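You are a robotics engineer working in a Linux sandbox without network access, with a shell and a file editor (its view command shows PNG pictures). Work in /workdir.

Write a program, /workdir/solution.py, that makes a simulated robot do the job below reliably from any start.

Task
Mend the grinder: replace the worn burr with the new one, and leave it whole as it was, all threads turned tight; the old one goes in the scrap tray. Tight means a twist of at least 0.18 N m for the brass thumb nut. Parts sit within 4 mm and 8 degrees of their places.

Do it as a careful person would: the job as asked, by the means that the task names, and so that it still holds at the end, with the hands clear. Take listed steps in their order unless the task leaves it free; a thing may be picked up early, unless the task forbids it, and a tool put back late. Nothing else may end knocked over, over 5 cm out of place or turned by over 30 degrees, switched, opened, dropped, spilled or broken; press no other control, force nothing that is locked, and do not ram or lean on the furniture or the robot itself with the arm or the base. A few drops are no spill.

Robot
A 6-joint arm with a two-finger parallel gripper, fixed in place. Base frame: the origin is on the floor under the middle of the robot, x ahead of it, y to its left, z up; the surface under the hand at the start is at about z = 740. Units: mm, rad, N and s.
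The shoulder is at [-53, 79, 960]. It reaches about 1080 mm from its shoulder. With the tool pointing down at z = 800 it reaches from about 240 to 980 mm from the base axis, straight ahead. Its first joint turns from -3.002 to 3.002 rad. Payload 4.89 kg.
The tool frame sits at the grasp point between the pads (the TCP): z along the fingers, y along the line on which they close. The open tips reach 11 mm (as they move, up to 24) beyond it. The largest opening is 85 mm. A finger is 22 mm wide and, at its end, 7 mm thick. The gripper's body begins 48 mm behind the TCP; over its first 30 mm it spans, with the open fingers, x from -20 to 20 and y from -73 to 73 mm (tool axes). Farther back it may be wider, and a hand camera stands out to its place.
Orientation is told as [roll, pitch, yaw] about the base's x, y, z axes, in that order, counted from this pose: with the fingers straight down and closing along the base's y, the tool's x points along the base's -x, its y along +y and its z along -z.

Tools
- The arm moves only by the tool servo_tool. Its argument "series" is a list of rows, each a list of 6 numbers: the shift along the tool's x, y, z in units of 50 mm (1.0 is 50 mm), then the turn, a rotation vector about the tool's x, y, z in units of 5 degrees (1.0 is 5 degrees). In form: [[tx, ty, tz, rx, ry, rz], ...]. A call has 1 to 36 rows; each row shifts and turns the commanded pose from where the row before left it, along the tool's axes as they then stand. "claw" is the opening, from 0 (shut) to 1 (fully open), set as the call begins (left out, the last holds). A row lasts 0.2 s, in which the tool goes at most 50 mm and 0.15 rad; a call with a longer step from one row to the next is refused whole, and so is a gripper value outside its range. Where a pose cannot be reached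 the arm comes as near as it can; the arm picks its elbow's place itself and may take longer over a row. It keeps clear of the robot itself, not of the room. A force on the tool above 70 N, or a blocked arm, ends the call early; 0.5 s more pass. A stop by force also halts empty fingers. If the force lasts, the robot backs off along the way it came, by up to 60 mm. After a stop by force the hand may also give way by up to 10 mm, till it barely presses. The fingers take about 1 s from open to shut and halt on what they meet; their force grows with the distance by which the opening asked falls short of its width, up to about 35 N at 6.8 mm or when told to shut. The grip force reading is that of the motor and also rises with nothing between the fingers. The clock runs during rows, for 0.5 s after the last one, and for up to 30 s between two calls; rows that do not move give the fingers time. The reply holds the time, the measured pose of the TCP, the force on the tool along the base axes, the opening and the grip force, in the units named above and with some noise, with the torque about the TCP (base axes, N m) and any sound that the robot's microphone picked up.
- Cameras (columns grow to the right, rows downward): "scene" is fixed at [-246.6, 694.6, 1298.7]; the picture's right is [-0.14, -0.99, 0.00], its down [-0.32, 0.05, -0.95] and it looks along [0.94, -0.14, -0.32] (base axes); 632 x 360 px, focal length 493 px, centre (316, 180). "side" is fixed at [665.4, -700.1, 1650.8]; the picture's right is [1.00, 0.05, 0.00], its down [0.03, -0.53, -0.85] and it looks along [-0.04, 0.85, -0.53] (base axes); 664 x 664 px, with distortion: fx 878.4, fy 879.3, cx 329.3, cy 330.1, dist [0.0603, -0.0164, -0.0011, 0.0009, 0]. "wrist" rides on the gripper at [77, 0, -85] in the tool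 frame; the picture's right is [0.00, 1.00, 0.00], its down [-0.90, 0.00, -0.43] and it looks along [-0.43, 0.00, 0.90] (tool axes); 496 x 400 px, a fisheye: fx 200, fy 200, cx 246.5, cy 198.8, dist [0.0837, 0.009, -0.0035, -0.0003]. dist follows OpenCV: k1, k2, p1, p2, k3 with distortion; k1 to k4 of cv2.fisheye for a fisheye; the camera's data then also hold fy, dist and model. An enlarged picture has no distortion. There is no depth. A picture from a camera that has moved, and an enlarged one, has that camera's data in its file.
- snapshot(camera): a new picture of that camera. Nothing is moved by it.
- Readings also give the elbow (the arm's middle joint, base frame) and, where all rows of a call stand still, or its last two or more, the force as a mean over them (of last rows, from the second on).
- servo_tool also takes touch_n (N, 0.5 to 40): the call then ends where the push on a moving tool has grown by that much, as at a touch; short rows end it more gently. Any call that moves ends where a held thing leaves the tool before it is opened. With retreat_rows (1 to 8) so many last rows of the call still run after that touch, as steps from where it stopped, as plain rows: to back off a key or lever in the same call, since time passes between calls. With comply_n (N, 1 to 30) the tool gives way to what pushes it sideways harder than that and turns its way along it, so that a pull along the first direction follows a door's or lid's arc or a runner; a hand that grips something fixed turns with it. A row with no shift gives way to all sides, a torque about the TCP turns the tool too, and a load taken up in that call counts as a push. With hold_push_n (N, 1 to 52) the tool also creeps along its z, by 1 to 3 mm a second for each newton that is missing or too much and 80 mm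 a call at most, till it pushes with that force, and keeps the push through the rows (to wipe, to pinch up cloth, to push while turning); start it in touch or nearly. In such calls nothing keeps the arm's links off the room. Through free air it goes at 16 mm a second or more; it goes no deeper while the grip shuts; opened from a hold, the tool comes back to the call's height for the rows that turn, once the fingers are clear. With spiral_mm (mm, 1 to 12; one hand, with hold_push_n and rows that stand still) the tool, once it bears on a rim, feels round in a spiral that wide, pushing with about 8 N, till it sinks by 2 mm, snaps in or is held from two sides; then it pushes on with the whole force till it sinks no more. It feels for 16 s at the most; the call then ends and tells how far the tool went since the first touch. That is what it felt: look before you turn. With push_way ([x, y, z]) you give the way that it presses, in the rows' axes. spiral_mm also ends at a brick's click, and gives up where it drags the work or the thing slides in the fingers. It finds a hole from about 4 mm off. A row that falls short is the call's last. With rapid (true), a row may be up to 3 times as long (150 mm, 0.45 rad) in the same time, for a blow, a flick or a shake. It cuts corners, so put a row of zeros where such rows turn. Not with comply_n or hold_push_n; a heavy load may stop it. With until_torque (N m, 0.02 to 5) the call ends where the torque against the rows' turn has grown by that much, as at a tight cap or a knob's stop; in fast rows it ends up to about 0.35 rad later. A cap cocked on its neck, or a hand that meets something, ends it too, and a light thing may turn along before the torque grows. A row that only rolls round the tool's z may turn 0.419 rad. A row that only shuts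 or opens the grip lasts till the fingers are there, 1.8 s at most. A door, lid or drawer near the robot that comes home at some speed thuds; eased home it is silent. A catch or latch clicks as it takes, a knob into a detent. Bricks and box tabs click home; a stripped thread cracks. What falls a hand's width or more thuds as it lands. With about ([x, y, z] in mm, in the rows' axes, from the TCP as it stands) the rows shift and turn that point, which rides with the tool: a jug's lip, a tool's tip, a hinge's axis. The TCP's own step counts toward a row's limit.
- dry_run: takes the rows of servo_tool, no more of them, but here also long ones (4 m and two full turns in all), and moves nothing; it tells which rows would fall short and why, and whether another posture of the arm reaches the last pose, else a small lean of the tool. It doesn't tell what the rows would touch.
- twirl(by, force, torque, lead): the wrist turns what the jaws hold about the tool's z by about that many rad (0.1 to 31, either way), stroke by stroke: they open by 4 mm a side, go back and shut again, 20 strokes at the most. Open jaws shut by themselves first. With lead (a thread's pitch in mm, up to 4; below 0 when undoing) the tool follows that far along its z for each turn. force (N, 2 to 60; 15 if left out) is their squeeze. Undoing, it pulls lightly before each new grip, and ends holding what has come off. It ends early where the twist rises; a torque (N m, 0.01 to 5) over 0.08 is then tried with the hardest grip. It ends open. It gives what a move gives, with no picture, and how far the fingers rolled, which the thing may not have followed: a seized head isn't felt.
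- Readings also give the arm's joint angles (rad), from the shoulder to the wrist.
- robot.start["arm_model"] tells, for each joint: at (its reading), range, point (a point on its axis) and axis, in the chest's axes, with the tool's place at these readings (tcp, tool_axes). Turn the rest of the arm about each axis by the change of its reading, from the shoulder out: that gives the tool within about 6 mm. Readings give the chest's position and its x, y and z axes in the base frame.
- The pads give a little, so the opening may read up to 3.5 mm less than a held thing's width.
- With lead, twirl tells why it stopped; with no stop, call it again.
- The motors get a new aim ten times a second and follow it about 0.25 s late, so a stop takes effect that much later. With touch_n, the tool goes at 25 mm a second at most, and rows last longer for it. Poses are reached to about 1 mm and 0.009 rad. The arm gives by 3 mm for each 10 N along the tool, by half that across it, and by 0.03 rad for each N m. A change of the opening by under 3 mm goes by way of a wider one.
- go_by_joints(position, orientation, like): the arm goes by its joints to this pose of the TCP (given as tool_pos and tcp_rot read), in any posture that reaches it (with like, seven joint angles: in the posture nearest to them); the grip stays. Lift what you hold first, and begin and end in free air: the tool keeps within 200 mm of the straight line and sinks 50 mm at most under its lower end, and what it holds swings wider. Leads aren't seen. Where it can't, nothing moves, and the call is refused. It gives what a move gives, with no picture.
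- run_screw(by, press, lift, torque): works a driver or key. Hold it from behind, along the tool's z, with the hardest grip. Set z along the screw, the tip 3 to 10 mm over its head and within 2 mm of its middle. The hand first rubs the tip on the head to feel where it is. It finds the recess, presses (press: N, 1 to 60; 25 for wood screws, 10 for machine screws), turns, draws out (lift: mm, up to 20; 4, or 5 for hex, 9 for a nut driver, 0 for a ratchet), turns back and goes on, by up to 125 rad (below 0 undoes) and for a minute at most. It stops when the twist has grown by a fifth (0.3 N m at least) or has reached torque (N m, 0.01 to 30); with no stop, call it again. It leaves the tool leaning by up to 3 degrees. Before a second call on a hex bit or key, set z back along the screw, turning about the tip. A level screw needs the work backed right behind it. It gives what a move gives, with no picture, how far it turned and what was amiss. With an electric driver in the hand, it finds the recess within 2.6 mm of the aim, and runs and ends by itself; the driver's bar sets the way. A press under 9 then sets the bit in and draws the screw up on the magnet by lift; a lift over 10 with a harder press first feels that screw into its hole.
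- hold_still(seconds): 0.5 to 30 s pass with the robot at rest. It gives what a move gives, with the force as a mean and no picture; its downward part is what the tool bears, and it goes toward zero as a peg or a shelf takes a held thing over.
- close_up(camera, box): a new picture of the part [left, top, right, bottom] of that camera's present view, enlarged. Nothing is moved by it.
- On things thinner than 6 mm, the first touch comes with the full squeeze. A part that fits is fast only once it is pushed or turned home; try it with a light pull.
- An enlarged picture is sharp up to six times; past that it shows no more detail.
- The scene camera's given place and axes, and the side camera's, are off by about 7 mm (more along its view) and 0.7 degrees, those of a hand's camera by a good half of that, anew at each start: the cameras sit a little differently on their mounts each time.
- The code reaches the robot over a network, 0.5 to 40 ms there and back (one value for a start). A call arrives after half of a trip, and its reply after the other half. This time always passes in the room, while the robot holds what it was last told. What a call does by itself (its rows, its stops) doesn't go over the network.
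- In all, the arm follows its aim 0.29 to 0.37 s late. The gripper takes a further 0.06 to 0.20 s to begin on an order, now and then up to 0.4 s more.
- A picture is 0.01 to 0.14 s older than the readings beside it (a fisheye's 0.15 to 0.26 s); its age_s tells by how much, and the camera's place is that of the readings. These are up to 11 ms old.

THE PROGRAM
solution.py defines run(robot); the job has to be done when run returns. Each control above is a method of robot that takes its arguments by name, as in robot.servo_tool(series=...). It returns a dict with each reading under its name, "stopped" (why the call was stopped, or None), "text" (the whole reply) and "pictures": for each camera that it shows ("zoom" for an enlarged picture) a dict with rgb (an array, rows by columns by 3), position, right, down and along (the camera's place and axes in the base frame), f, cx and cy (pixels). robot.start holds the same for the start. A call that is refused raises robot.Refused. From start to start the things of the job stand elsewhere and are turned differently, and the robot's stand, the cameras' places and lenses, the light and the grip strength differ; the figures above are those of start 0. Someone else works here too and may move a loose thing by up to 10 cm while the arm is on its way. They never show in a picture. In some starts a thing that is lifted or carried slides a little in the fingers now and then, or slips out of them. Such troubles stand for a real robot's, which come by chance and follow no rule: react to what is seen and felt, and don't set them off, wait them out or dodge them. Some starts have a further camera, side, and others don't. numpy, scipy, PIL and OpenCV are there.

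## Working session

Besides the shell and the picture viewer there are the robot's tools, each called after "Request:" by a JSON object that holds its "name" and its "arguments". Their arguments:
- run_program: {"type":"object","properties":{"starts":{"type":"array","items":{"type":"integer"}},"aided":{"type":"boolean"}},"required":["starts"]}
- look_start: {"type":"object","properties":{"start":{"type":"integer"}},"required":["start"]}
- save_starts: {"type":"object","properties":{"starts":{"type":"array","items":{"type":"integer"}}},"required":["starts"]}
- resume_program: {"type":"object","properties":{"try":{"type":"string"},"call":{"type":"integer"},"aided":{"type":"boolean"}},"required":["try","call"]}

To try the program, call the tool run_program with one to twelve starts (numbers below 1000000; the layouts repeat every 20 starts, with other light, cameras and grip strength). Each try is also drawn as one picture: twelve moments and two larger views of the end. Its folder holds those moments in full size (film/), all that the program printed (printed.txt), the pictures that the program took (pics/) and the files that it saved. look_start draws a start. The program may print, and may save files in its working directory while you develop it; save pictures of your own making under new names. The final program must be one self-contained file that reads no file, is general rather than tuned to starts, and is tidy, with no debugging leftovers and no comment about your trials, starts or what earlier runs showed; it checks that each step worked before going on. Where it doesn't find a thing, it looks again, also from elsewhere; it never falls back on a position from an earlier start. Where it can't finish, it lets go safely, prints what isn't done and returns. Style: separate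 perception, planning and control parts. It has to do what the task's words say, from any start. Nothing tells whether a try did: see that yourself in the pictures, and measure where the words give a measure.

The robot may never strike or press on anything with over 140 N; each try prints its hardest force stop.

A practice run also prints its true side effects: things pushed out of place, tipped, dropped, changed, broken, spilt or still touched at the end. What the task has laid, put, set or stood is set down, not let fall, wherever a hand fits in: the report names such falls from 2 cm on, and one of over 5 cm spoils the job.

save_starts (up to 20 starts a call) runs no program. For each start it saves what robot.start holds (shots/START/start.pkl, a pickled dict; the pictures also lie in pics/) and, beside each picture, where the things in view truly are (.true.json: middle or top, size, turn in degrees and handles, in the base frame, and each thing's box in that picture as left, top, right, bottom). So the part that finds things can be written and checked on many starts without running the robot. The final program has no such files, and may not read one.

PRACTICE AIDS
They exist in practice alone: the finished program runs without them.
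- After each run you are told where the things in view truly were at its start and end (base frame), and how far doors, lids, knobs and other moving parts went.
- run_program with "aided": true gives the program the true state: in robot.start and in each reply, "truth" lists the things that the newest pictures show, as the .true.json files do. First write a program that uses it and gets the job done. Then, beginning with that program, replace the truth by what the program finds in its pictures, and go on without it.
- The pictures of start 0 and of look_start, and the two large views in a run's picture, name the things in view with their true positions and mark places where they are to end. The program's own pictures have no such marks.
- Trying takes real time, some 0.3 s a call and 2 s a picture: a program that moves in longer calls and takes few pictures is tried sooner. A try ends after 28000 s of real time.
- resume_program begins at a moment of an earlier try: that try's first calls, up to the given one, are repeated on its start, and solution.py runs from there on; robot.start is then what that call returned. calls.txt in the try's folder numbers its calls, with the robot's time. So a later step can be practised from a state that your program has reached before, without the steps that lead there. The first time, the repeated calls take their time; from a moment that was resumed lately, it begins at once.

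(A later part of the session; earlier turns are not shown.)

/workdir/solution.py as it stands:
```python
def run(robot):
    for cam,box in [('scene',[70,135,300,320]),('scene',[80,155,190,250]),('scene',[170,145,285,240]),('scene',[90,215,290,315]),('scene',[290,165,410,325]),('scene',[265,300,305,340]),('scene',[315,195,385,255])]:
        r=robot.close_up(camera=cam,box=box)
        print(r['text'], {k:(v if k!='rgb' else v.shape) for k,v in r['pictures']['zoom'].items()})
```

Request:
{"name": "run_program", "arguments": {"starts": [1]}}

```text
start 1: the program ran to its end; ended at 0 s after 7 calls; force stops 0; side effects: none; picture: runs/002_start1/film.png
truly, at the start (base frame, mm): new burr middle [403.0, 489.0, 752.0], turned -35.0 degrees; ring carrier middle [583.0, 421.0, 874.0], turned -45.0 degrees; hopper gasket middle [583.0, 421.0, 874.0], turned -45.0 degrees; grinder hopper middle [583.0, 421.0, 922.0], turned -45.0 degrees; grinder lid middle [583.0, 421.0, 972.0], turned -45.0 degrees; scrap tray top [838.0, 251.0, 744.0], turned -45.0 degrees
truly, at the end (base frame, mm): new burr middle [403.0, 489.0, 752.0], turned -35.0 degrees; ring carrier middle [583.0, 421.0, 874.0], turned -45.0 degrees; hopper gasket middle [583.0, 421.0, 874.0], turned -45.0 degrees; grinder hopper middle [583.0, 421.0, 922.0], turned -45.0 degrees; grinder lid middle [583.0, 421.0, 972.0], turned -45.0 degrees; scrap tray top [838.0, 251.0, 744.0], turned -45.0 degrees
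1.95 times; it has an f, cx and cy of its own {'position': array([-317.6,   99.2, 1184.1]), 'right': array([ 0.4218, -0.9067,  0.    ]), 'down': array([-0.1922, -0.0894, -0.9773]), 'along': array([ 0.8861,  0.4122, -0.212 ]), 'f': 962.4, 'cx': 570.9, 'cy': 87.6, 'age_s': 0.067, 'rgb': (360, 632, 3)}
3.79 times; it has an f, cx and cy of its own {'position': array([-317.6,   99.2, 1184.1]), 'right': array([ 0.4218, -0.9067,  0.    ]), 'down': array([-0.1922, -0.0894, -0.9773]), 'along': array([ 0.8861,  0.4122, -0.212 ]), 'f': 1874.1, 'cx': 1001.9, 'cy': 94.7, 'age_s': 0.077, 'rgb': (360, 632, 3)}
3.79 times; it has an f, cx and cy of its own {'position': array([-317.6,   99.2, 1184.1]), 'right': array([ 0.4218, -0.9067,  0.    ]), 'down': array([-0.1922, -0.0894, -0.9773]), 'along': array([ 0.8861,  0.4122, -0.212 ]), 'f': 1874.1, 'cx': 651.4, 'cy': 132.6, 'age_s': 0.097, 'rgb': (360, 632, 3)}
3.16 times; it has an f, cx and cy of its own {'position': array([-317.6,   99.2, 1184.1]), 'right': array([ 0.4218, -0.9067,  0.    ]), 'down': array([-0.1922, -0.0894, -0.9773]), 'along': array([ 0.8861,  0.4122, -0.212 ]), 'f': 1562.8, 'cx': 714.2, 'cy': -88.6, 'age_s': 0.107, 'rgb': (360, 632, 3)}
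2.25 times; it has an f, cx and cy of its own {'position': array([-317.6,   99.2, 1184.1]), 'right': array([ 0.4218, -0.9067,  0.    ]), 'down': array([-0.1922, -0.0894, -0.9773]), 'along': array([ 0.8861,  0.4122, -0.212 ]), 'f': 1112.7, 'cx': 239.5, 'cy': 33.8, 'age_s': 0.071, 'rgb': (360, 632, 3)}
9.00 times; it has an f, cx and cy of its own {'position': array([-317.6,   99.2, 1184.1]), 'right': array([ 0.4218, -0.9067,  0.    ]), 'down': array([-0.1922, -0.0894, -0.9773]), 'along': array([ 0.8861,  0.4122, -0.212 ]), 'f': 4450.9, 'cx': 595.0, 'cy': -1080.0, 'age_s': 0.091, 'rgb': (360, 632, 3)}
6.00 times; it has an f, cx and cy of its own {'position': array([-317.6,   99.2, 1184.1]), 'right': array([ 0.4218, -0.9067,  0.    ]), 'down': array([-0.1922, -0.0894, -0.9773]), 'along': array([ 0.8861,  0.4122, -0.212 ]), 'f': 2967.3, 'cx': 112.0, 'cy': -90.0, 'age_s': 0.101, 'rgb': (360, 632, 3)}
```

```bash
cd /workdir; ls runs/002_start1 runs/002_start1/pics; cat runs/002_start1/calls.txt; cat > mont.py <<'E'
import sys,numpy as np
from PIL import Image,ImageDraw
def mont(files,n,out,scale=1.0,gamma=1.0,label=True,crop=None):
    ims=[Image.open(f).convert('RGB') for f in files]
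    if crop: ims=[i.crop(crop) for i in ims]
    ims=[i.resize((int(i.width*scale),int(i.height*scale)),Image.LANCZOS) for i in ims]
    w=max(i.width for i in ims);h=max(i.height for i in ims)
    M=Image.new('RGB',(w*n,h*((len(ims)+n-1)//n)))
    for k,i in enumerate(ims):
        i=Image.fromarray((255*(np.array(i)/255.)**gamma).astype('uint8'))
        if label: ImageDraw.Draw(i).text((2,2),'/'.join(files[k].split('/')[-3::2]),fill=(0,255,0))
        M.paste(i,(w*(k%n),h*(k//n)))
    M.save(out)
if __name__=='__main__':
    mont(sys.argv[4:],int(sys.argv[1]),'/tmp/m.png',float(sys.argv[2]),float(sys.argv[3]))
E
python3 mont.py 2 1.3 0.65 $(ls runs/002_start1/pics/*zoom*.png | sed -n '2,5p;6,7p')
```

```text
runs/002_start1:
calls.txt
film
film.png
pics
printed.txt
solution.py

runs/002_start1/pics:
000_scene.json
000_scene.png
000_side.json
000_side.png
000_wrist.json
000_wrist.png
001_zoom.json
001_zoom.png
002_zoom.json
002_zoom.png
003_zoom.json
003_zoom.png
004_zoom.json
004_zoom.png
005_zoom.json
005_zoom.png
006_zoom.json
006_zoom.png
007_zoom.json
007_zoom.png
1 0.1 s close_up
2 0.1 s close_up
3 0.1 s close_up
4 0.1 s close_up
5 0.1 s close_up
6 0.2 s close_up
7 0.2 s close_up
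```

View /tmp/m.png

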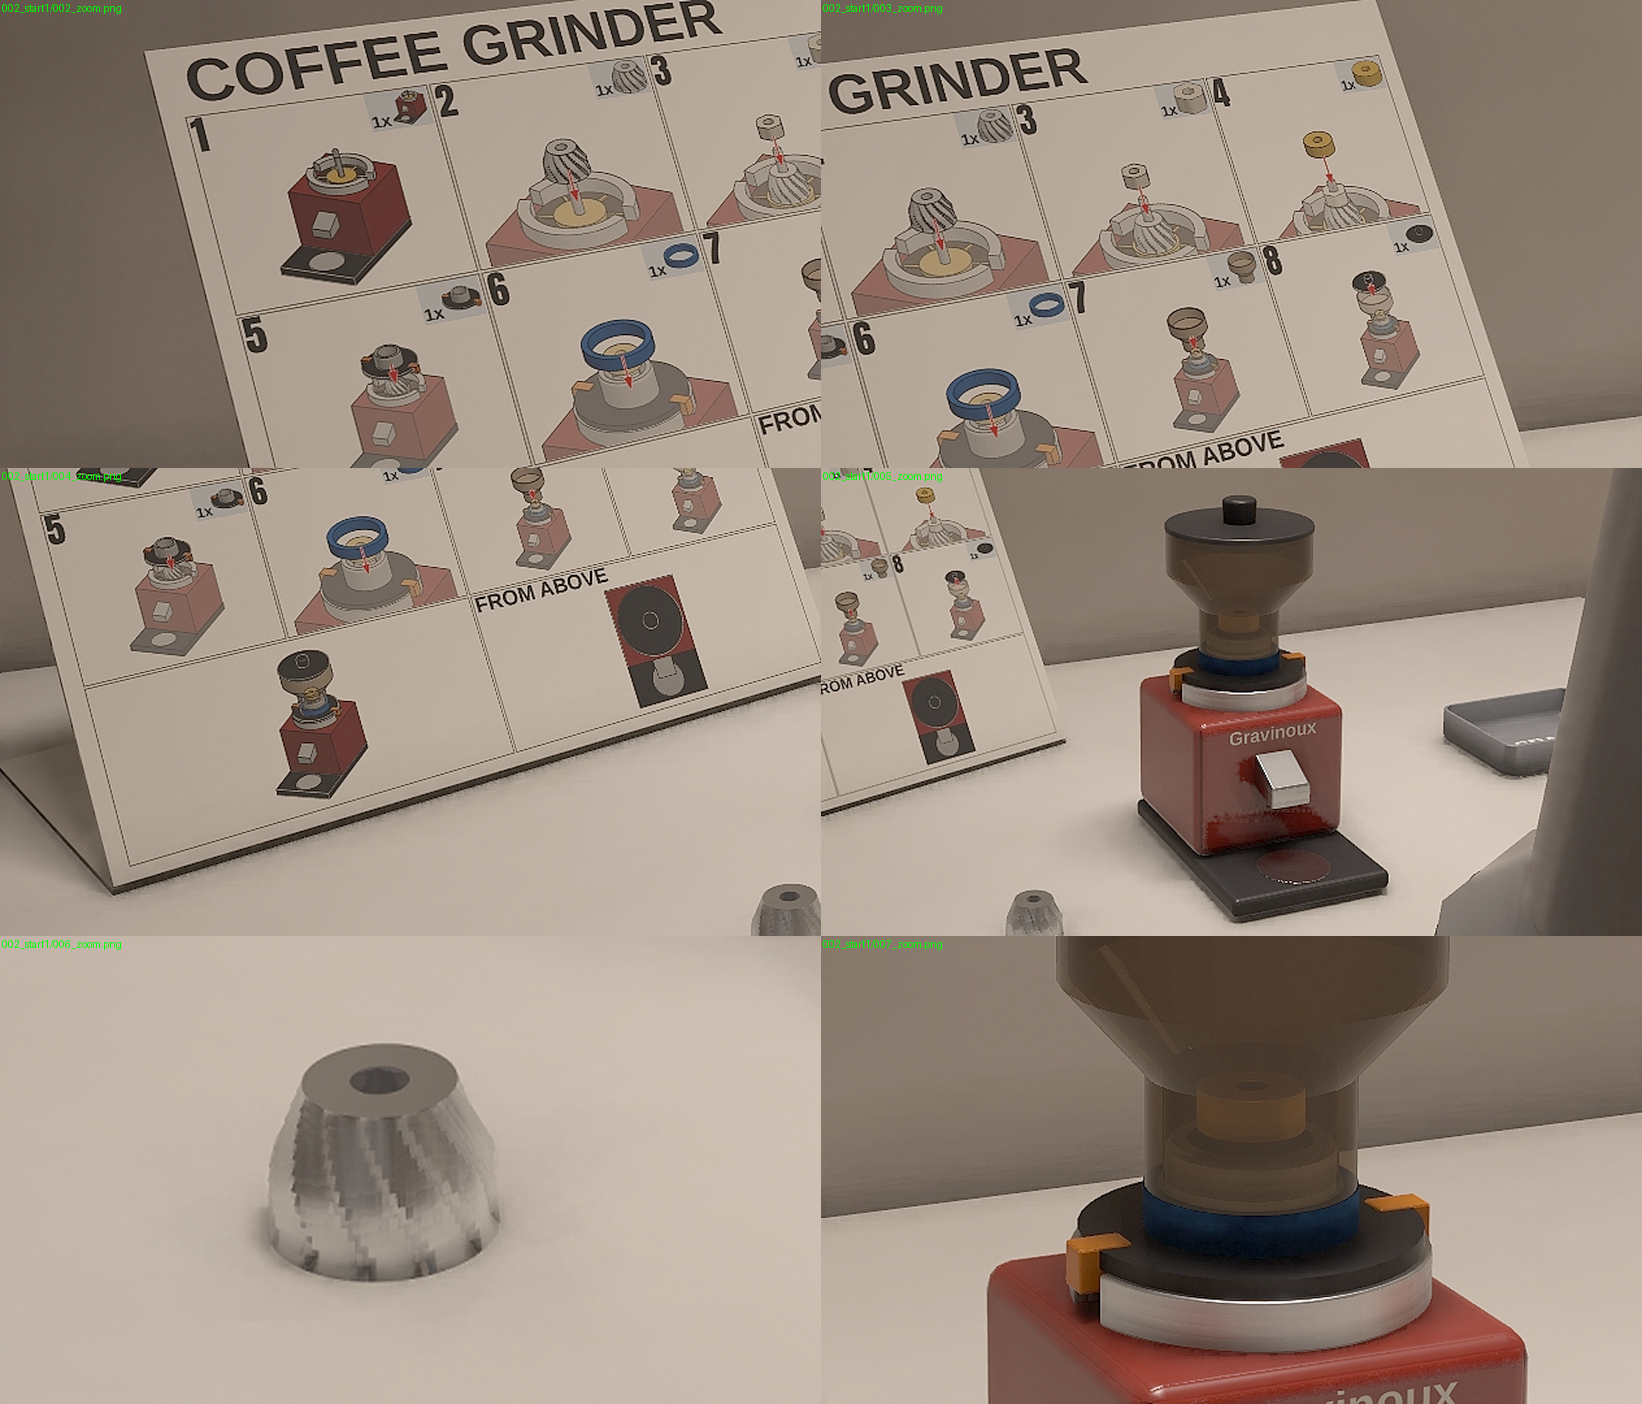

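```bash
cd /workdir; cat > lib0.py <<'E'
import numpy as np, cv2, time, pickle
from scipy.spatial.transform import Rotation as Rot
np.set_printoptions(precision=2, suppress=True, linewidth=200)
R0=np.diag([-1.,1,-1])
def rpy2R(r): return Rot.from_euler('xyz',r).as_matrix()@R0
def down(yaw): return rpy2R([0,0,yaw])
def A(*a): return np.array(a,float)
class Arm:
    def __init__(s,robot):
        s.robot=robot; s.take(robot.start); s.verbose=True
    def take(s,r):
        s.r=r
        if 'tool_pos' in r:
            s.p=np.array(r['tool_pos'],float); s.R=rpy2R(r['tcp_rot']); s.F=np.array(r['contact_force']); s.T=np.array(r['ft_torque']); s.w=r['width']
        return r
    def show(s,tag=''):
        r=s.r
        extra=[l for l in r['text'].split('\n') if l.split(':')[0] not in ('time_s','tool_pos','tcp_rot','contact_force','ft_torque','width','grasp_force','joint angles','elbow','chest position','chest axes')]
        print(tag,'t',r.get('time_s'),'p',r.get('tool_pos'),'r',r.get('tcp_rot'),'F',r.get('contact_force'),'T',r.get('ft_torque'),'w',r.get('width'),r.get('grasp_force'),r.get('stopped'),extra,list(r.get('pictures',{})))
    def rows(s,p,R,step=45,ang=0.14,n=None):
        rv=Rot.from_matrix(s.R.T@R).as_rotvec(); d=p-s.p
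        n=n or max(1,int(np.ceil(max(np.linalg.norm(d)/step,np.linalg.norm(rv)/ang))))
        out=[];Rk=s.R
        for k in range(n):
            out.append(list(Rk.T@d/n/50)+list(rv/n/np.radians(5)))
            Rk=Rk@Rot.from_rotvec(rv/n).as_matrix()
        return [[float(x) for x in r] for r in out]
    def servo(s,rows,tag='',**kw):
        s.take(s.robot.servo_tool(series=rows,**kw))
        if s.verbose: s.show(tag)
        return s.r
    def move(s,p,R=None,step=45,ang=0.14,still=0,**kw):
        R=s.R if R is None else R
        rows=s.rows(np.array(p,float),R,step,ang)+[[0.]*6]*still
        while rows:
            s.servo(rows[:36],tag='mv->%s'%np.array(p,float),**kw); rows=rows[36:]
            if s.r['stopped']: break
        return s.r
    def grip(s,w,n=1): return s.servo([[0.]*6]*n,tag='grip %g'%w,claw=float(np.clip(w/85,0,1)))
    def hold(s,t=0.5):
        s.take(s.robot.hold_still(seconds=t)); s.show('hold')
    def snap(s,c='wrist'):
        return s.robot.snapshot(camera=c)['pictures'][c]
    def zoom(s,pic,cam,P,half):
        u=project(pic,np.array(P,float)[None])[0]
        d=np.linalg.norm(np.array(P)-pic['position']); h=half*pic['f']/d
        H,W=pic['rgb'].shape[:2]
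        box=[max(0,u[0]-h),max(0,u[1]-h),min(W,u[0]+h),min(H,u[1]+h)]
        return s.robot.close_up(camera=cam,box=[int(round(b)) for b in box])['pictures']['zoom']
def project(c,P):
    Q=(P-c['position'])@np.array([c['right'],c['down'],c['along']]).T
    m=c.get('model')
    if m=='fisheye':
        r=np.hypot(Q[:,0],Q[:,1]); th=np.arctan2(r,Q[:,2]); k=c['dist']
        td=th*(1+k[0]*th**2+k[1]*th**4+k[2]*th**6+k[3]*th**8)
        xy=Q[:,:2]*(td/np.maximum(r,1e-9))[:,None]
    else: xy=Q[:,:2]/Q[:,2:]
    return xy*[c['f'],c.get('fy',c['f'])]+[c['cx'],c['cy']]
def truth(r,name):
    t=r['truth']; t=t['things'] if isinstance(t,dict) else t
    for x in t:
        if x['name']==name: return x
E
cat > mk.sh <<'E'
#!/bin/bash
cat lib0.py - > solution.py
E
chmod +x mk.sh
./mk.sh <<'E'
def run(robot):
    a=Arm(robot)
    print(robot.start['truth'])
    G=A(583,421,0); yaw=np.radians(45)
    a.move(A(583,421,1060),down(yaw))
    print(a.r['text']); print(a.r.keys())
    a.servo([[0]*6]); a.servo([[0]*6]); a.hold()
    a.move(A(583,421,1060),down(yaw))
    a.move(A(583,421,1060),down(yaw))
    for i in range(3): a.servo([[0.01,0,0,0,0,0]])
    a.move(A(583,421,1020),down(yaw))
    w=a.snap(); print({k:v for k,v in w.items() if k!='rgb'})
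    z=a.zoom(w,'wrist',A(583,421,970),60); print({k:v for k,v in z.items() if k!='rgb'})
    for box in ([118,158,168,200],[160,152,210,194],[200,148,250,190],[85,205,145,250],[135,198,195,243],[185,190,235,235]):
        robot.close_up(camera='scene',box=box)
E
```

```text
(no output)
```

Request:
{"name": "run_program", "arguments": {"starts": [1], "aided": true}}

```text
start 1: the program ran to its end; ended at 10 s after 18 calls; force stops 0; side effects: none; picture: runs/003_start1/film.png
truly, at the start (base frame, mm): new burr middle [403.0, 489.0, 752.0], turned -35.0 degrees; ring carrier middle [583.0, 421.0, 874.0], turned -45.0 degrees; hopper gasket middle [583.0, 421.0, 874.0], turned -45.0 degrees; grinder hopper middle [583.0, 421.0, 922.0], turned -45.0 degrees; grinder lid middle [583.0, 421.0, 972.0], turned -45.0 degrees; scrap tray top [838.0, 251.0, 744.0], turned -45.0 degrees
truly, at the end (base frame, mm): new burr middle [403.0, 489.0, 752.0], turned -35.0 degrees; ring carrier middle [583.0, 421.0, 874.0], turned -45.0 degrees; hopper gasket middle [583.0, 421.0, 874.0], turned -45.0 degrees; grinder hopper middle [583.0, 421.0, 922.0], turned -45.0 degrees; grinder lid middle [583.0, 421.0, 972.0], turned -45.0 degrees; scrap tray top [838.0, 251.0, 744.0], turned -45.0 degrees; coffee grinder middle [563.0, 400.0, 821.0], turned -45.0 degrees; scrap tray middle [838.0, 251.0, 754.0], turned -45.0 degrees; grinder leaflet middle [552.0, 792.0, 873.0], turned -27.0 degrees
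.0], [0.0, 1.0, 0.0], [0.0, 0.0, 1.0]]
dict_keys(['stopped', 'text', 'time_s', 'tool_pos', 'tcp_rot', 'contact_force', 'ft_torque', 'width', 'grasp_force', 'joint angles', 'elbow', "joints allow a turn about the tool's z of", 'chest position', 'chest axes', 'truth', 'pictures'])
 t 3.3 p [582.4, 421.6, 1062.4] r [0.0, -0.004, 0.785] F [0.7, 1.0, -0.4] T [0.03, 0.0, 0.02] w 85.4 0.1 None ['mean force: [0.14, -0.01, 0.06]', "joints allow a turn about the tool's z of: [3.316, -2.618]"] []
 t 4.1 p [582.4, 421.6, 1062.4] r [0.0, -0.004, 0.785] F [-0.2, 0.0, -0.5] T [-0.01, 0.0, -0.03] w 85.4 0.1 None ['mean force: [-0.03, 0.08, -0.06]', "joints allow a turn about the tool's z of: [3.316, -2.618]"] []
hold t 5.1 p [582.4, 421.6, 1062.4] r [0.0, -0.004, 0.785] F [0.5, 0.1, 0.2] T [-0.02, 0.03, -0.03] w 85.4 0.1 None ['mean force: [-0.04, -0.19, 0.11]'] []
mv->[ 583.  421. 1060.] t 5.9 p [582.9, 420.8, 1059.3] r [0.003, 0.003, 0.786] F [-0.2, -1.9, 0.8] T [0.03, 0.04, 0.0] w 85.4 0.1 None ["joints allow a turn about the tool's z of: [3.316, -2.618]"] []
mv->[ 583.  421. 1060.] t 6.7 p [582.8, 420.8, 1059.4] r [0.003, 0.005, 0.786] F [-0.3, 0.7, -0.4] T [-0.03, 0.03, 0.0] w 85.4 0.0 None ["joints allow a turn about the tool's z of: [3.316, -2.618]"] []
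 t 7.5 p [582.9, 420.8, 1058.3] r [0.003, 0.005, 0.786] F [0.5, 1.1, 0.3] T [0.02, -0.02, 0.02] w 85.4 0.0 None ["joints allow a turn about the tool's z of: [3.316, -2.618]"] []
 t 8.3 p [582.9, 420.8, 1058.4] r [0.003, 0.005, 0.786] F [-0.1, -0.1, 0.9] T [-0.03, 0.0, 0.0] w 85.4 0.0 None ["joints allow a turn about the tool's z of: [3.316, -2.618]"] []
 t 9.1 p [583.2, 419.9, 1058.1] r [0.003, 0.003, 0.786] F [0.6, 0.1, 0.0] T [-0.01, 0.0, 0.02] w 85.4 0.1 None ["joints allow a turn about the tool's z of: [3.316, -2.618]"] []
mv->[ 583.  421. 1020.] t 9.8 p [581.7, 420.5, 1021.1] r [-0.009, 0.0, 0.785] F [0.0, 1.4, 0.6] T [0.0, 0.04, -0.01] w 85.4 0.1 None ["joints allow a turn about the tool's z of: [3.316, -2.618]"] []
{'position': array([ 526.3,  367.1, 1105.4]), 'right': array([-0.71,  0.71, -0.01]), 'down': array([0.64, 0.64, 0.43]), 'along': array([ 0.31,  0.3 , -0.9 ]), 'f': 200.0, 'cx': 246.5, 'cy': 198.8, 'fy': 200.0, 'dist': array([ 0.08,  0.01, -0.  , -0.  ]), 'model': 'fisheye', 'age_s': 0.184}
{'position': array([ 526.3,  367.1, 1105.3]), 'right': array([-0.71,  0.71, -0.01]), 'down': array([0.64, 0.64, 0.43]), 'along': array([ 0.31,  0.3 , -0.9 ]), 'f': 589.4, 'cx': 251.3, 'cy': 192.0, 'age_s': 0.17}
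```

```bash
cd /workdir; head -c 2500 runs/003_start1/printed.txt; ls runs/003_start1/pics/*.png; python3 mont.py 3 1 0.65 $(ls runs/003_start1/pics/*.png | tail -8)
```

```text
[{'name': 'new burr', 'centre': [403.0, 489.0, 752.0], 'size': [36.0, 34.0, 24.0], 'yaw': -35.0, 'tilt': 0, 'foot_top_z': [740.0, 764.0]}, {'name': 'ring carrier', 'centre': [583.0, 421.0, 874.0], 'size': [100.0, 90.0, 35.0], 'yaw': -45.0, 'tilt': 0, 'foot_top_z': [857.0, 892.0]}, {'name': 'hopper gasket', 'centre': [583.0, 421.0, 874.0], 'size': [56.0, 55.0, 11.0], 'yaw': -45.0, 'tilt': 0, 'foot_top_z': [869.0, 880.0]}, {'name': 'grinder hopper', 'centre': [583.0, 421.0, 922.0], 'size': [100.0, 98.0, 85.0], 'yaw': -45.0, 'tilt': 0, 'foot_top_z': [880.0, 965.0]}, {'name': 'grinder lid', 'centre': [583.0, 421.0, 972.0], 'size': [102.0, 102.0, 28.0], 'yaw': -45.0, 'tilt': 0, 'foot_top_z': [958.0, 986.0]}, {'name': 'scrap tray', 'top': [838.0, 251.0, 744.0], 'size': [124.0, 94.0], 'yaw': -45.0}]
mv->[ 583.  421. 1060.] t 2.5 p [583.0, 421.7, 1061.9] r [0.002, 0.0, 0.787] F [-0.3, -0.5, -0.4] T [-0.01, 0.02, 0.0] w 85.4 0.0 None ["joints allow a turn about the tool's z of: [3.316, -2.618]"] []
time_s: 2.5
tool_pos: [583.0, 421.7, 1061.9]
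tcp_rot: [0.002, 0.0, 0.787]
contact_force: [-0.3, -0.5, -0.4]
ft_torque: [-0.01, 0.02, 0.0]
width: 85.4
grasp_force: 0.0
joint angles: [0.478, 0.408, 0.0, 1.279, 1.689, 1.569, -0.309]
elbow: [206.8, 84.5, 1351.1]
joints allow a turn about the tool's z of: [3.316, -2.618]
chest position: [0.1, 0.0, 960.1]
chest axes: [[1.0, 0.0, 0.0], [0.0, 1.0, 0.0], [0.0, 0.0, 1.0]]
dict_keys(['stopped', 'text', 'time_s', 'tool_pos', 'tcp_rot', 'contact_force', 'ft_torque', 'width', 'grasp_force', 'joint angles', 'elbow', "joints allow a turn about the tool's z of", 'chest position', 'chest axes', 'truth', 'pictures'])
 t 3.3 p [582.4, 421.6, 1062.4] r [0.0, -0.004, 0.785] F [0.7, 1.0, -0.4] T [0.03, 0.0, 0.02] w 85.4 0.1 None ['mean force: [0.14, -0.01, 0.06]', "joints allow a turn about the tool's z of: [3.316, -2.618]"] []
 t 4.1 p [582.4, 421.6, 1062.4] r [0.0, -0.004, 0.785] F [-0.2, 0.0, -0.5] T [-0.01, 0.0, -0.03] w 85.4 0.1 None ['mean force: [-0.03, 0.08, -0.06]', "joints allow a turn about the tool's z of: [3.316, -2.618]"] []
hold t 5.1 p [582.4, 421.6, 1062.4] r [0.0, -0.004, 0.785] F [0.5, 0.1, 0.2] T [-0.02, 0.03, -0.03] w 85.4 0.1 None ['mean force: [-0.04, -0.19, 0.11]'] []
mv->[ 583.  421. 1060.] t 5.9 p [582.9, 420.8, 1059.3] r [0.003, 0.003, 0.786] F [-0.2, -1.9, 0.8] T [0.03, 0.04, 0.0] w 85.4 0.1 None ["joints allow a turn about the tool's z of: [3.316, -2.618]"] []
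mv->[ 583.  421. 1060.] t 6.7 p [582.8, 420.8, 1059.4] runs/003_start1/pics/000_scene.png
runs/003_start1/pics/000_side.png
runs/003_start1/pics/000_wrist.png
runs/003_start1/pics/012_wrist.png
runs/003_start1/pics/013_zoom.png
runs/003_start1/pics/014_zoom.png
runs/003_start1/pics/015_zoom.png
runs/003_start1/pics/016_zoom.png
runs/003_start1/pics/017_zoom.png
runs/003_start1/pics/018_zoom.png
runs/003_start1/pics/019_zoom.png
```

View /tmp/m.png

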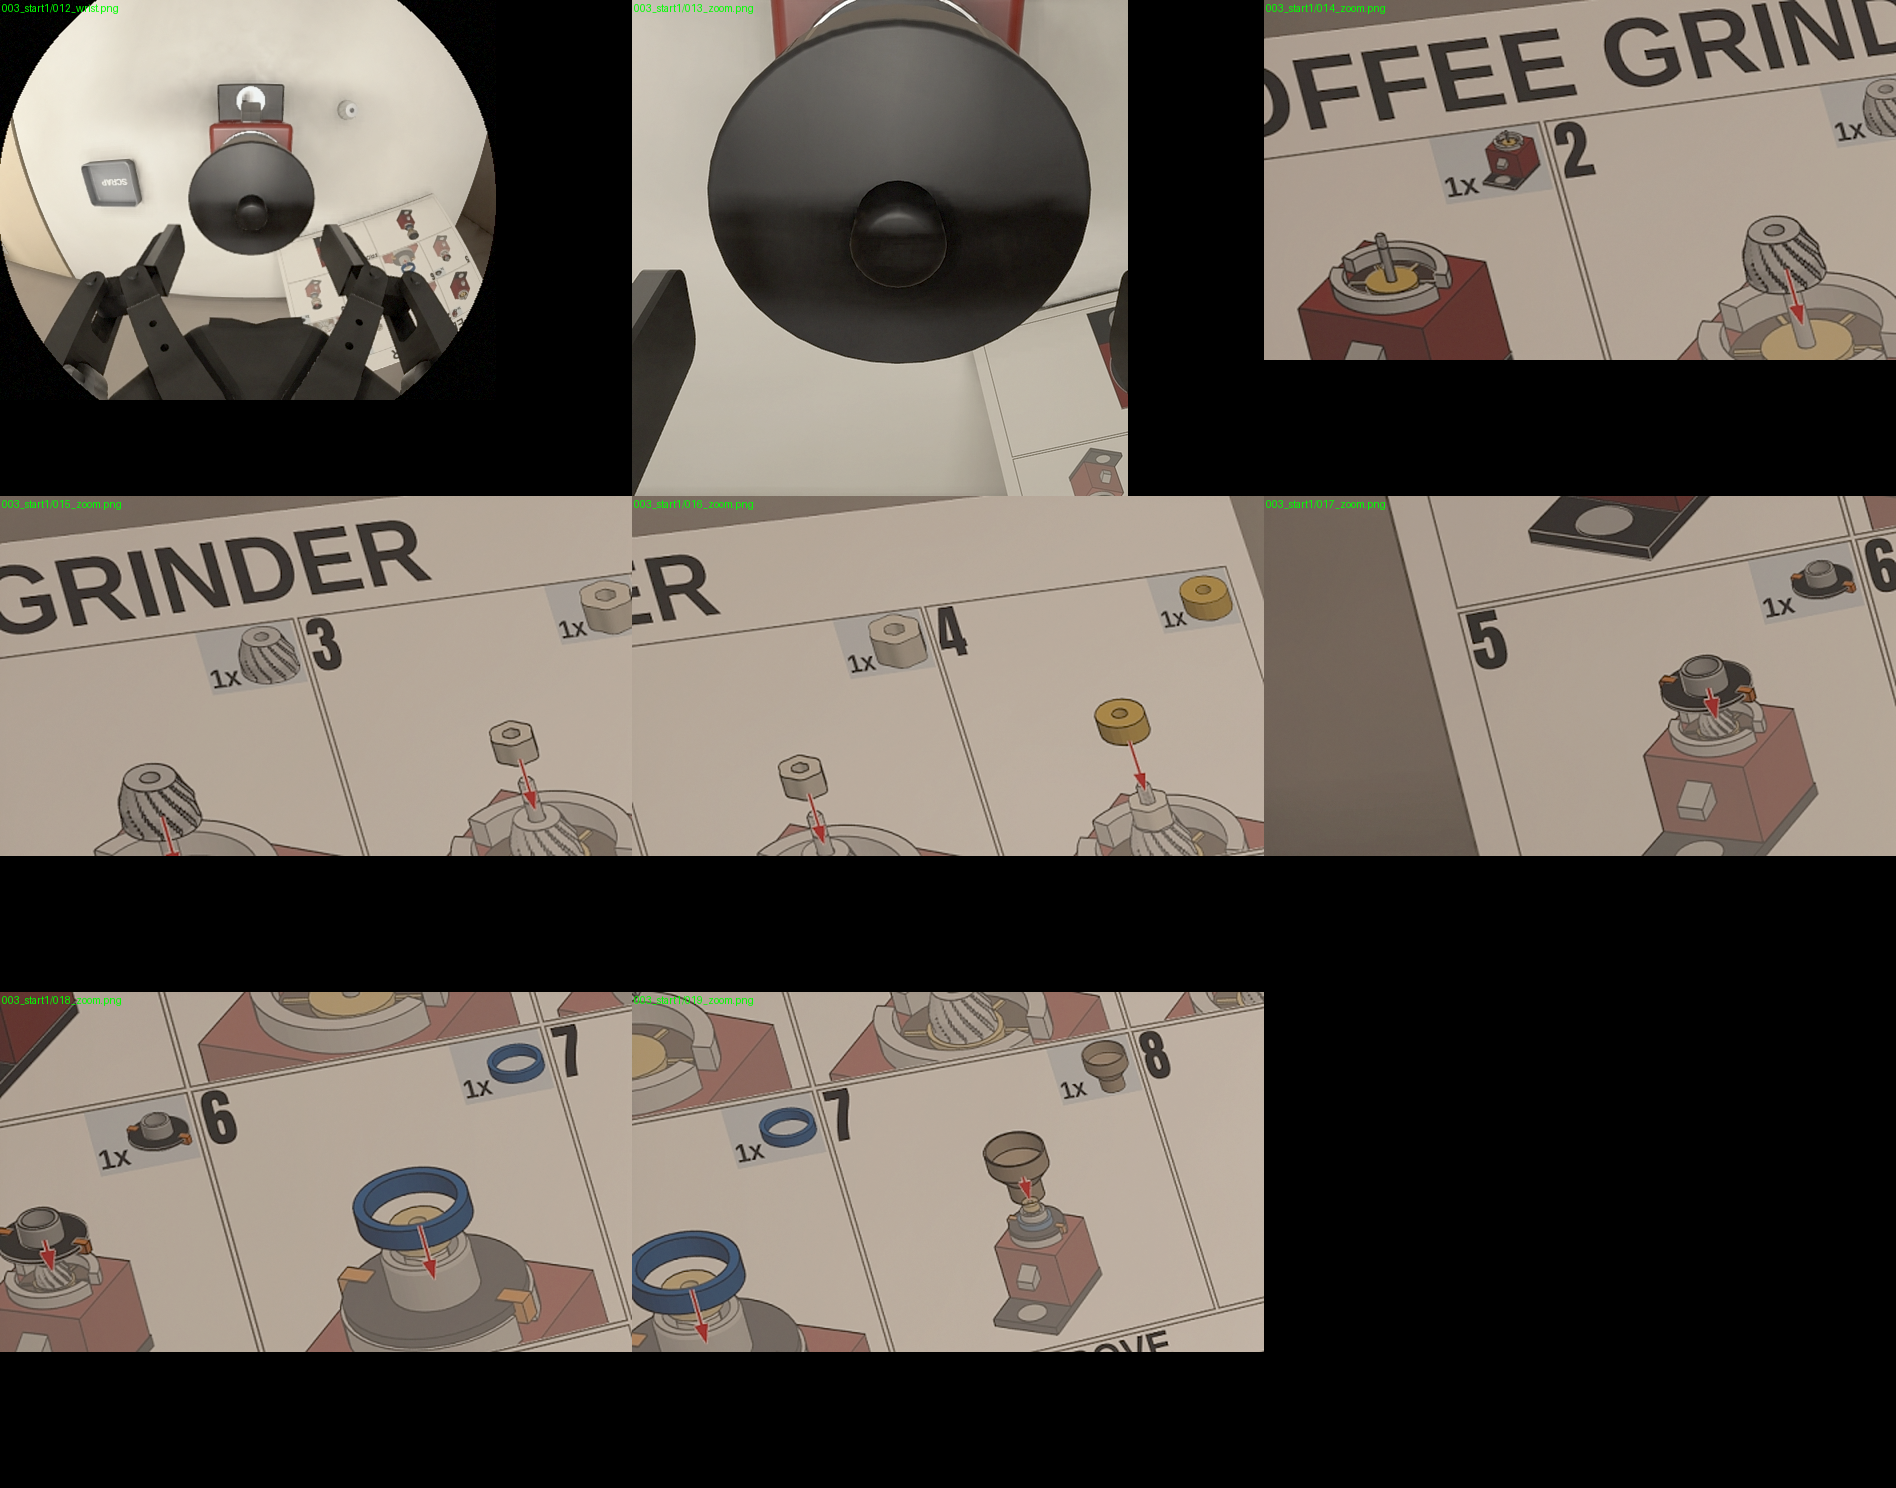

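```bash
cd /workdir; ./mk.sh <<'E'
def run(robot):
    a=Arm(robot); a.verbose=False
    cp,cR=a.p.copy(),a.R.copy()
    def go(p,R,tag,still=0,step=45,**kw):
        nonlocal cp,cR
        a.p,a.R=cp,cR
        a.move(p,R,still=still,step=step,**kw); cp,cR=p,R
        print(tag,'t',a.r['time_s'],'err',a.p-p,Rot.from_matrix(a.R@R.T).as_rotvec()*1000, a.r['joint angles'])
    R=down(np.radians(45)); P=A(450,330,900)
    go(P+[0,0,150],R,'big')
    go(P,R,'big')
    for i in range(3): go(P,R,'zero',still=2)
    for i in range(10): go(P+[0.3*(i+1),0,0],R,'x+.3')
    for i in range(10): go(P+[3-0.3*(i+1),0,0],R,'x-.3')
    for i in range(6): go(P+[0,0,-2*(i+1)],R,'z-2')
    for i in range(4):
        go(P+[0,0,30],R,'up',still=2); go(P,R,'down',still=2)
    for i in range(3):
        go(P+[0,0,30],R,'up slow',step=2); go(P,R,'down slow',step=2)
    for i in range(3):
        go(P+[0,0,30],R,'up touch',touch_n=5); go(P,R,'down touch',touch_n=5)
E
```

```text
(no output)
```

Request:
{"name": "run_program", "arguments": {"starts": [1]}}

```text
start 1: the program ran to its end; ended at 70 s after 51 calls; force stops 0; side effects: none; picture: runs/004_start1/film.png
truly, at the start (base frame, mm): new burr middle [403.0, 489.0, 752.0], turned -35.0 degrees; ring carrier middle [583.0, 421.0, 874.0], turned -45.0 degrees; hopper gasket middle [583.0, 421.0, 874.0], turned -45.0 degrees; grinder hopper middle [583.0, 421.0, 922.0], turned -45.0 degrees; grinder lid middle [583.0, 421.0, 972.0], turned -45.0 degrees; scrap tray top [838.0, 251.0, 744.0], turned -45.0 degrees
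truly, at the end (base frame, mm): new burr middle [403.0, 489.0, 752.0], turned -35.0 degrees; ring carrier middle [583.0, 421.0, 874.0], turned -45.0 degrees; hopper gasket middle [583.0, 421.0, 874.0], turned -45.0 degrees; grinder hopper middle [583.0, 421.0, 922.0], turned -45.0 degrees; grinder lid middle [583.0, 421.0, 972.0], turned -45.0 degrees; scrap tray top [838.0, 251.0, 744.0], turned -45.0 degrees; coffee grinder middle [563.0, 400.0, 821.0], turned -45.0 degrees; scrap tray middle [838.0, 251.0, 754.0], turned -45.0 degrees
0.436, 0.195, 0.0, 2.033, 2.229, 1.571, -0.349]
z-2 t 25.2 err [ 1.   0.2 -0.8] [ 1.41 -1.41 -0.4 ] [0.436, 0.201, 0.0, 2.033, 2.234, 1.571, -0.349]
z-2 t 26.0 err [ 1.   0.1 -0.5] [ 1.41 -1.41 -0.4 ] [0.436, 0.204, 0.0, 2.035, 2.241, 1.571, -0.349]
z-2 t 26.8 err [ 0.8  0.1 -0.6] [ 1.41 -1.41 -0.4 ] [0.436, 0.208, 0.0, 2.039, 2.246, 1.571, -0.349]
z-2 t 27.6 err [ 0.8  0.1 -0.6] [ 0.   0.  -0.4] [0.436, 0.211, 0.0, 2.04, 2.251, 1.571, -0.349]
up t 28.8 err [ 0.7 -1.2 -0.9] [ 1.41 -1.41 -0.4 ] [0.433, 0.145, 0.0, 1.99, 2.136, 1.571, -0.353]
down t 30.0 err [ 0.3 -0.1 -2. ] [ 1.41 -1.41 -0.4 ] [0.436, 0.192, 0.0, 2.03, 2.222, 1.571, -0.349]
up t 31.2 err [ 0.2 -0.2 -1.3] [ 1.41 -1.41 -0.4 ] [0.436, 0.147, 0.0, 1.99, 2.136, 1.571, -0.351]
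down t 32.4 err [-0.6 -0.5 -2.3] [ 0.   0.  -0.4] [0.436, 0.19, 0.0, 2.032, 2.222, 1.571, -0.351]
up t 33.6 err [ 0.1 -1.8 -2.1] [ 1.41 -1.41 -0.4 ] [0.433, 0.145, 0.0, 1.993, 2.14, 1.571, -0.353]
down t 34.8 err [ 1.4 -1.2 -1.9] [ 1.41 -1.41 -0.4 ] [0.433, 0.192, 0.0, 2.03, 2.222, 1.571, -0.353]
up t 36.0 err [ 0.3 -1.7 -0.6] [ 1.41 -1.41 -0.4 ] [0.433, 0.143, 0.0, 1.991, 2.136, 1.571, -0.353]
down t 37.2 err [-0.3 -0.4  0.3] [ 1.41 -1.41 -0.4 ] [0.436, 0.187, 0.0, 2.028, 2.217, 1.571, -0.351]
up slow t 40.8 err [ 0.7 -0.2  0.1] [ 1.41 -1.41 -0.4 ] [0.436, 0.145, 0.0, 1.988, 2.133, 1.571, -0.351]
down slow t 44.4 err [ 0.7  0.3 -0.2] [ 0.   0.  -0.4] [0.436, 0.19, 0.0, 2.026, 2.217, 1.571, -0.349]
up slow t 48.0 err [ 0.4 -0.1 -0.4] [ 1.41 -1.41 -0.4 ] [0.436, 0.145, 0.0, 1.988, 2.135, 1.571, -0.349]
down slow t 51.6 err [-0.2 -0.3 -0.6] [ 0.   0.  -0.4] [0.436, 0.188, 0.0, 2.028, 2.218, 1.571, -0.349]
up slow t 55.2 err [-0.3 -0.1  0.1] [ 1.41 -1.41 -0.4 ] [0.436, 0.143, 0.0, 1.99, 2.133, 1.571, -0.349]
down slow t 58.8 err [ 0.2 -0.2 -0.3] [ 0.   0.  -0.4] [0.436, 0.188, 0.0, 2.026, 2.217, 1.571, -0.349]
up touch t 60.6 err [0.3 0.  0.7] [ 1.41 -1.41 -0.4 ] [0.436, 0.143, 0.0, 1.988, 2.131, 1.571, -0.349]
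down touch t 62.4 err [-0.1  0.9  1.8] [ 1.41 -1.41 -0.4 ] [0.438, 0.187, 0.0, 2.025, 2.211, 1.571, -0.347]
up touch t 64.2 err [-0.4  0.8 -0.5] [ 1.41 -1.41 -0.4 ] [0.438, 0.145, 0.0, 1.99, 2.136, 1.571, -0.347]
down touch t 66.0 err [-1.4  0.7 -1.3] [ 0.   0.  -0.4] [0.438, 0.188, 0.0, 2.03, 2.22, 1.571, -0.347]
up touch t 67.8 err [-0.4 -0.1 -0.5] [ 1.41 -1.41 -0.4 ] [0.436, 0.143, 0.0, 1.99, 2.135, 1.571, -0.349]
down touch t 69.6 err [-1.4 -0.6 -1.2] [ 0.   0.  -0.4] [0.436, 0.187, 0.0, 2.033, 2.22, 1.571, -0.349]
```

```bash
cd /workdir; cat $(ls -d runs/* | tail -1)/printed.txt
```

```text
big t 1.9 err [-0.1 -0.4 -0.3] [0.7  3.54 1.6 ] [0.435, 0.03, 0.0, 1.78, 1.806, 1.569, -0.353]
big t 3.3 err [-0.7  0.5  0.7] [ 0.   0.  -0.4] [0.438, 0.187, 0.0, 2.026, 2.213, 1.571, -0.347]
zero t 4.5 err [-0.4  0.5  0.8] [ 1.41 -1.41 -0.4 ] [0.438, 0.187, 0.0, 2.026, 2.215, 1.571, -0.347]
zero t 5.7 err [-0.4  0.5  0.8] [ 1.41 -1.41 -0.4 ] [0.438, 0.187, 0.0, 2.026, 2.215, 1.571, -0.347]
zero t 6.9 err [-0.4  0.6  0.8] [ 1.41 -1.41 -0.4 ] [0.438, 0.187, 0.0, 2.026, 2.215, 1.571, -0.347]
x+.3 t 7.7 err [-0.7 -0.1 -0.3] [ 1.41 -1.41 -0.4 ] [0.436, 0.188, 0.0, 2.028, 2.217, 1.569, -0.351]
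x+.3 t 8.5 err [-1.  -0.1 -0.2] [ 1.41 -1.41 -0.4 ] [0.436, 0.188, 0.0, 2.028, 2.217, 1.571, -0.349]
x+.3 t 9.3 err [-0.1  0.3 -0.3] [ 1.41 -1.41 -0.4 ] [0.436, 0.19, 0.0, 2.026, 2.217, 1.571, -0.349]
x+.3 t 10.1 err [-0.4  0.3 -0.3] [ 1.41 -1.41 -0.4 ] [0.436, 0.19, 0.0, 2.026, 2.217, 1.571, -0.349]
x+.3 t 10.8 err [ 0.7 -0.3 -0.3] [ 1.41 -1.41 -0.4 ] [0.435, 0.192, 0.0, 2.023, 2.217, 1.569, -0.353]
x+.3 t 11.7 err [ 0.3 -0.2 -0.4] [ 1.41 -1.41 -0.4 ] [0.435, 0.192, 0.0, 2.025, 2.217, 1.571, -0.353]
x+.3 t 12.4 err [ 0.  -0.2 -0.4] [ 1.41 -1.41 -0.4 ] [0.435, 0.192, 0.0, 2.025, 2.217, 1.571, -0.353]
x+.3 t 13.2 err [-0.3 -0.2 -0.4] [ 1.41 -1.41 -0.4 ] [0.435, 0.192, 0.0, 2.025, 2.217, 1.571, -0.353]
x+.3 t 14.0 err [-0.6 -0.2 -0.4] [ 1.41 -1.41 -0.4 ] [0.435, 0.192, 0.0, 2.025, 2.217, 1.571, -0.353]
x+.3 t 14.8 err [-0.9 -0.2 -0.4] [ 1.41 -1.41 -0.4 ] [0.435, 0.192, 0.0, 2.025, 2.217, 1.571, -0.353]
x-.3 t 15.6 err [-0.6 -0.2 -0.4] [ 1.41 -1.41 -0.4 ] [0.435, 0.192, 0.0, 2.025, 2.217, 1.571, -0.353]
x-.3 t 16.4 err [-0.3 -0.2 -0.4] [ 1.41 -1.41 -0.4 ] [0.435, 0.192, 0.0, 2.025, 2.217, 1.571, -0.353]
x-.3 t 17.2 err [ 0.  -0.2 -0.4] [ 1.41 -1.41 -0.4 ] [0.435, 0.192, 0.0, 2.025, 2.217, 1.571, -0.353]
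x-.3 t 18.0 err [ 0.3 -0.2 -0.4] [ 1.41 -1.41 -0.4 ] [0.435, 0.192, 0.0, 2.025, 2.217, 1.571, -0.353]
x-.3 t 18.8 err [ 0.6 -0.2 -0.4] [ 1.41 -1.41 -0.4 ] [0.435, 0.192, 0.0, 2.025, 2.217, 1.571, -0.353]
x-.3 t 19.6 err [-0.1 -0.7 -0.3] [ 1.41 -1.41 -0.4 ] [0.435, 0.19, 0.0, 2.026, 2.217, 1.571, -0.353]
x-.3 t 20.4 err [-0.1  0.2 -0.2] [ 1.41 -1.41 -0.4 ] [0.436, 0.19, 0.0, 2.026, 2.217, 1.571, -0.349]
x-.3 t 21.2 err [ 0.3  0.2 -0.2] [ 1.41 -1.41 -0.4 ] [0.436, 0.19, 0.0, 2.026, 2.217, 1.571, -0.349]
x-.3 t 22.0 err [ 0.6  0.2 -0.2] [ 1.41 -1.41 -0.4 ] [0.436, 0.19, 0.0, 2.026, 2.217, 1.571, -0.349]
x-.3 t 22.8 err [-0.2 -0.2 -0.4] [ 1.41 -1.41 -0.4 ] [0.436, 0.188, 0.0, 2.028, 2.217, 1.571, -0.349]
z-2 t 23.6 err [ 0.1 -0.3 -0.5] [ 0.   0.  -0.4] [0.436, 0.192, 0.0, 2.032, 2.222, 1.571, -0.349]
z-2 t 24.4 err [-0.2 -0.3 -0.6] [ 0.   0.  -0.4] [0.436, 0.195, 0.0, 2.033, 2.229, 1.571, -0.349]
z-2 t 25.2 err [ 1.   0.2 -0.8] [ 1.41 -1.41 -0.4 ] [0.436, 0.201, 0.0, 2.033, 2.234, 1.571, -0.349]
z-2 t 26.0 err [ 1.   0.1 -0.5] [ 1.41 -1.41 -0.4 ] [0.436, 0.204, 0.0, 2.035, 2.241, 1.571, -0.349]
z-2 t 26.8 err [ 0.8  0.1 -0.6] [ 1.41 -1.41 -0.4 ] [0.436, 0.208, 0.0, 2.039, 2.246, 1.571, -0.349]
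z-2 t 27.6 err [ 0.8  0.1 -0.6] [ 0.   0.  -0.4] [0.436, 0.211, 0.0, 2.04, 2.251, 1.571, -0.349]
up t 28.8 err [ 0.7 -1.2 -0.9] [ 1.41 -1.41 -0.4 ] [0.433, 0.145, 0.0, 1.99, 2.136, 1.571, -0.353]
down t 30.0 err [ 0.3 -0.1 -2. ] [ 1.41 -1.41 -0.4 ] [0.436, 0.192, 0.0, 2.03, 2.222, 1.571, -0.349]
up t 31.2 err [ 0.2 -0.2 -1.3] [ 1.41 -1.41 -0.4 ] [0.436, 0.147, 0.0, 1.99, 2.136, 1.571, -0.351]
down t 32.4 err [-0.6 -0.5 -2.3] [ 0.   0.  -0.4] [0.436, 0.19, 0.0, 2.032, 2.222, 1.571, -0.351]
up t 33.6 err [ 0.1 -1.8 -2.1] [ 1.41 -1.41 -0.4 ] [0.433, 0.145, 0.0, 1.993, 2.14, 1.571, -0.353]
down t 34.8 err [ 1.4 -1.2 -1.9] [ 1.41 -1.41 -0.4 ] [0.433, 0.192, 0.0, 2.03, 2.222, 1.571, -0.353]
up t 36.0 err [ 0.3 -1.7 -0.6] [ 1.41 -1.41 -0.4 ] [0.433, 0.143, 0.0, 1.991, 2.136, 1.571, -0.353]
down t 37.2 err [-0.3 -0.4  0.3] [ 1.41 -1.41 -0.4 ] [0.436, 0.187, 0.0, 2.028, 2.217, 1.571, -0.351]
up slow t 40.8 err [ 0.7 -0.2  0.1] [ 1.41 -1.41 -0.4 ] [0.436, 0.145, 0.0, 1.988, 2.133, 1.571, -0.351]
down slow t 44.4 err [ 0.7  0.3 -0.2] [ 0.   0.  -0.4] [0.436, 0.19, 0.0, 2.026, 2.217, 1.571, -0.349]
up slow t 48.0 err [ 0.4 -0.1 -0.4] [ 1.41 -1.41 -0.4 ] [0.436, 0.145, 0.0, 1.988, 2.135, 1.571, -0.349]
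down slow t 51.6 err [-0.2 -0.3 -0.6] [ 0.   0.  -0.4] [0.436, 0.188, 0.0, 2.028, 2.218, 1.571, -0.349]
up slow t 55.2 err [-0.3 -0.1  0.1] [ 1.41 -1.41 -0.4 ] [0.436, 0.143, 0.0, 1.99, 2.133, 1.571, -0.349]
down slow t 58.8 err [ 0.2 -0.2 -0.3] [ 0.   0.  -0.4] [0.436, 0.188, 0.0, 2.026, 2.217, 1.571, -0.349]
up touch t 60.6 err [0.3 0.  0.7] [ 1.41 -1.41 -0.4 ] [0.436, 0.143, 0.0, 1.988, 2.131, 1.571, -0.349]
down touch t 62.4 err [-0.1  0.9  1.8] [ 1.41 -1.41 -0.4 ] [0.438, 0.187, 0.0, 2.025, 2.211, 1.571, -0.347]
up touch t 64.2 err [-0.4  0.8 -0.5] [ 1.41 -1.41 -0.4 ] [0.438, 0.145, 0.0, 1.99, 2.136, 1.571, -0.347]
down touch t 66.0 err [-1.4  0.7 -1.3] [ 0.   0.  -0.4] [0.438, 0.188, 0.0, 2.03, 2.22, 1.571, -0.347]
up touch t 67.8 err [-0.4 -0.1 -0.5] [ 1.41 -1.41 -0.4 ] [0.436, 0.143, 0.0, 1.99, 2.135, 1.571, -0.349]
down touch t 69.6 err [-1.4 -0.6 -1.2] [ 0.   0.  -0.4] [0.436, 0.187, 0.0, 2.033, 2.22, 1.571, -0.349]
```

```bash
cd /workdir; python3 - <<'E'
s=open('lib0.py').read()
s=s.replace("s.robot=robot; s.take(robot.start); s.verbose=True","s.robot=robot; s.take(robot.start); s.verbose=True; s.anchor()\n    def anchor(s): s.cp,s.cR=s.p.copy(),s.R.copy()")
s=s.replace("Rot.from_matrix(s.R.T@R).as_rotvec(); d=p-s.p","Rot.from_matrix(s.cR.T@R).as_rotvec(); d=p-s.cp").replace("out=[];Rk=s.R","out=[];Rk=s.cR").replace("R=s.R if R is None else R","R=s.cR if R is None else R")
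s=s.replace("""        if s.verbose: s.show(tag)
""","""        if s.verbose: s.show(tag)
        for r in rows:
            s.cp=s.cp+s.cR@np.array(r[:3])*50; s.cR=s.cR@Rot.from_rotvec(np.radians(5)*np.array(r[3:])).as_matrix()
        if s.r['stopped'] or 'hold_push_n' in kw or 'comply_n' in kw: s.anchor()
""")
s=s.replace("'chest position','chest axes')]","'chest position','chest axes',\"joints allow a turn about the tool's z of\")]").replace(",list(r.get('pictures',{})))",")")
s+='''
def tip(w): return 24.3-(57.15-np.sqrt(57.15**2-(w/2-5.3)**2))
def ptruth(robot):
    r=robot.snapshot(camera='side')
    for t in r.get('truth',[]): print('   ',t)
'''
open('lib0.py','w').write(s)
E
./mk.sh <<'E'
def run(robot):
    a=Arm(robot)
    G=A(583.3,420.8,0); yaw=np.radians(45); R=down(yaw)
    ex=A(.7071,-.7071,0); ey=A(.7071,.7071,0); Z=A(0,0,1)
    a.move(G+1040*Z,R,claw=0.5)
    a.move(G+995*Z,step=10)
    a.grip(0); a.hold()
    a.move(G+1010*Z,step=3,still=3)
    a.move(G+1050*Z)
    w=a.snap()
    L=G+ex*170-ey*130
    a.move(L+1050*Z)
    a.move(L+790*Z)
    a.move(L+765*Z,step=2,touch_n=3)
    a.grip(45)
    a.move(L+1050*Z)
    a.move(G+1040*Z,claw=1)
    w=a.snap(); a.zoom(w,'wrist',G+940*Z,65)
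    ptruth(robot)
    P=G+ex*48.5
    a.move(P+1010*Z,claw=0.3)
    a.move(P+970*Z,step=5,touch_n=5)
    w=a.snap()
    a.grip(0); a.hold()
    a.move(P+975*Z,step=1,still=3)
    a.move(P+990*Z,step=2,still=3)
    a.move(P+1020*Z,step=5,still=3)
    s=a.snap('scene'); a.zoom(s,'scene',G+960*Z,100)
    ptruth(robot)
E
```

```text
(no output)
```

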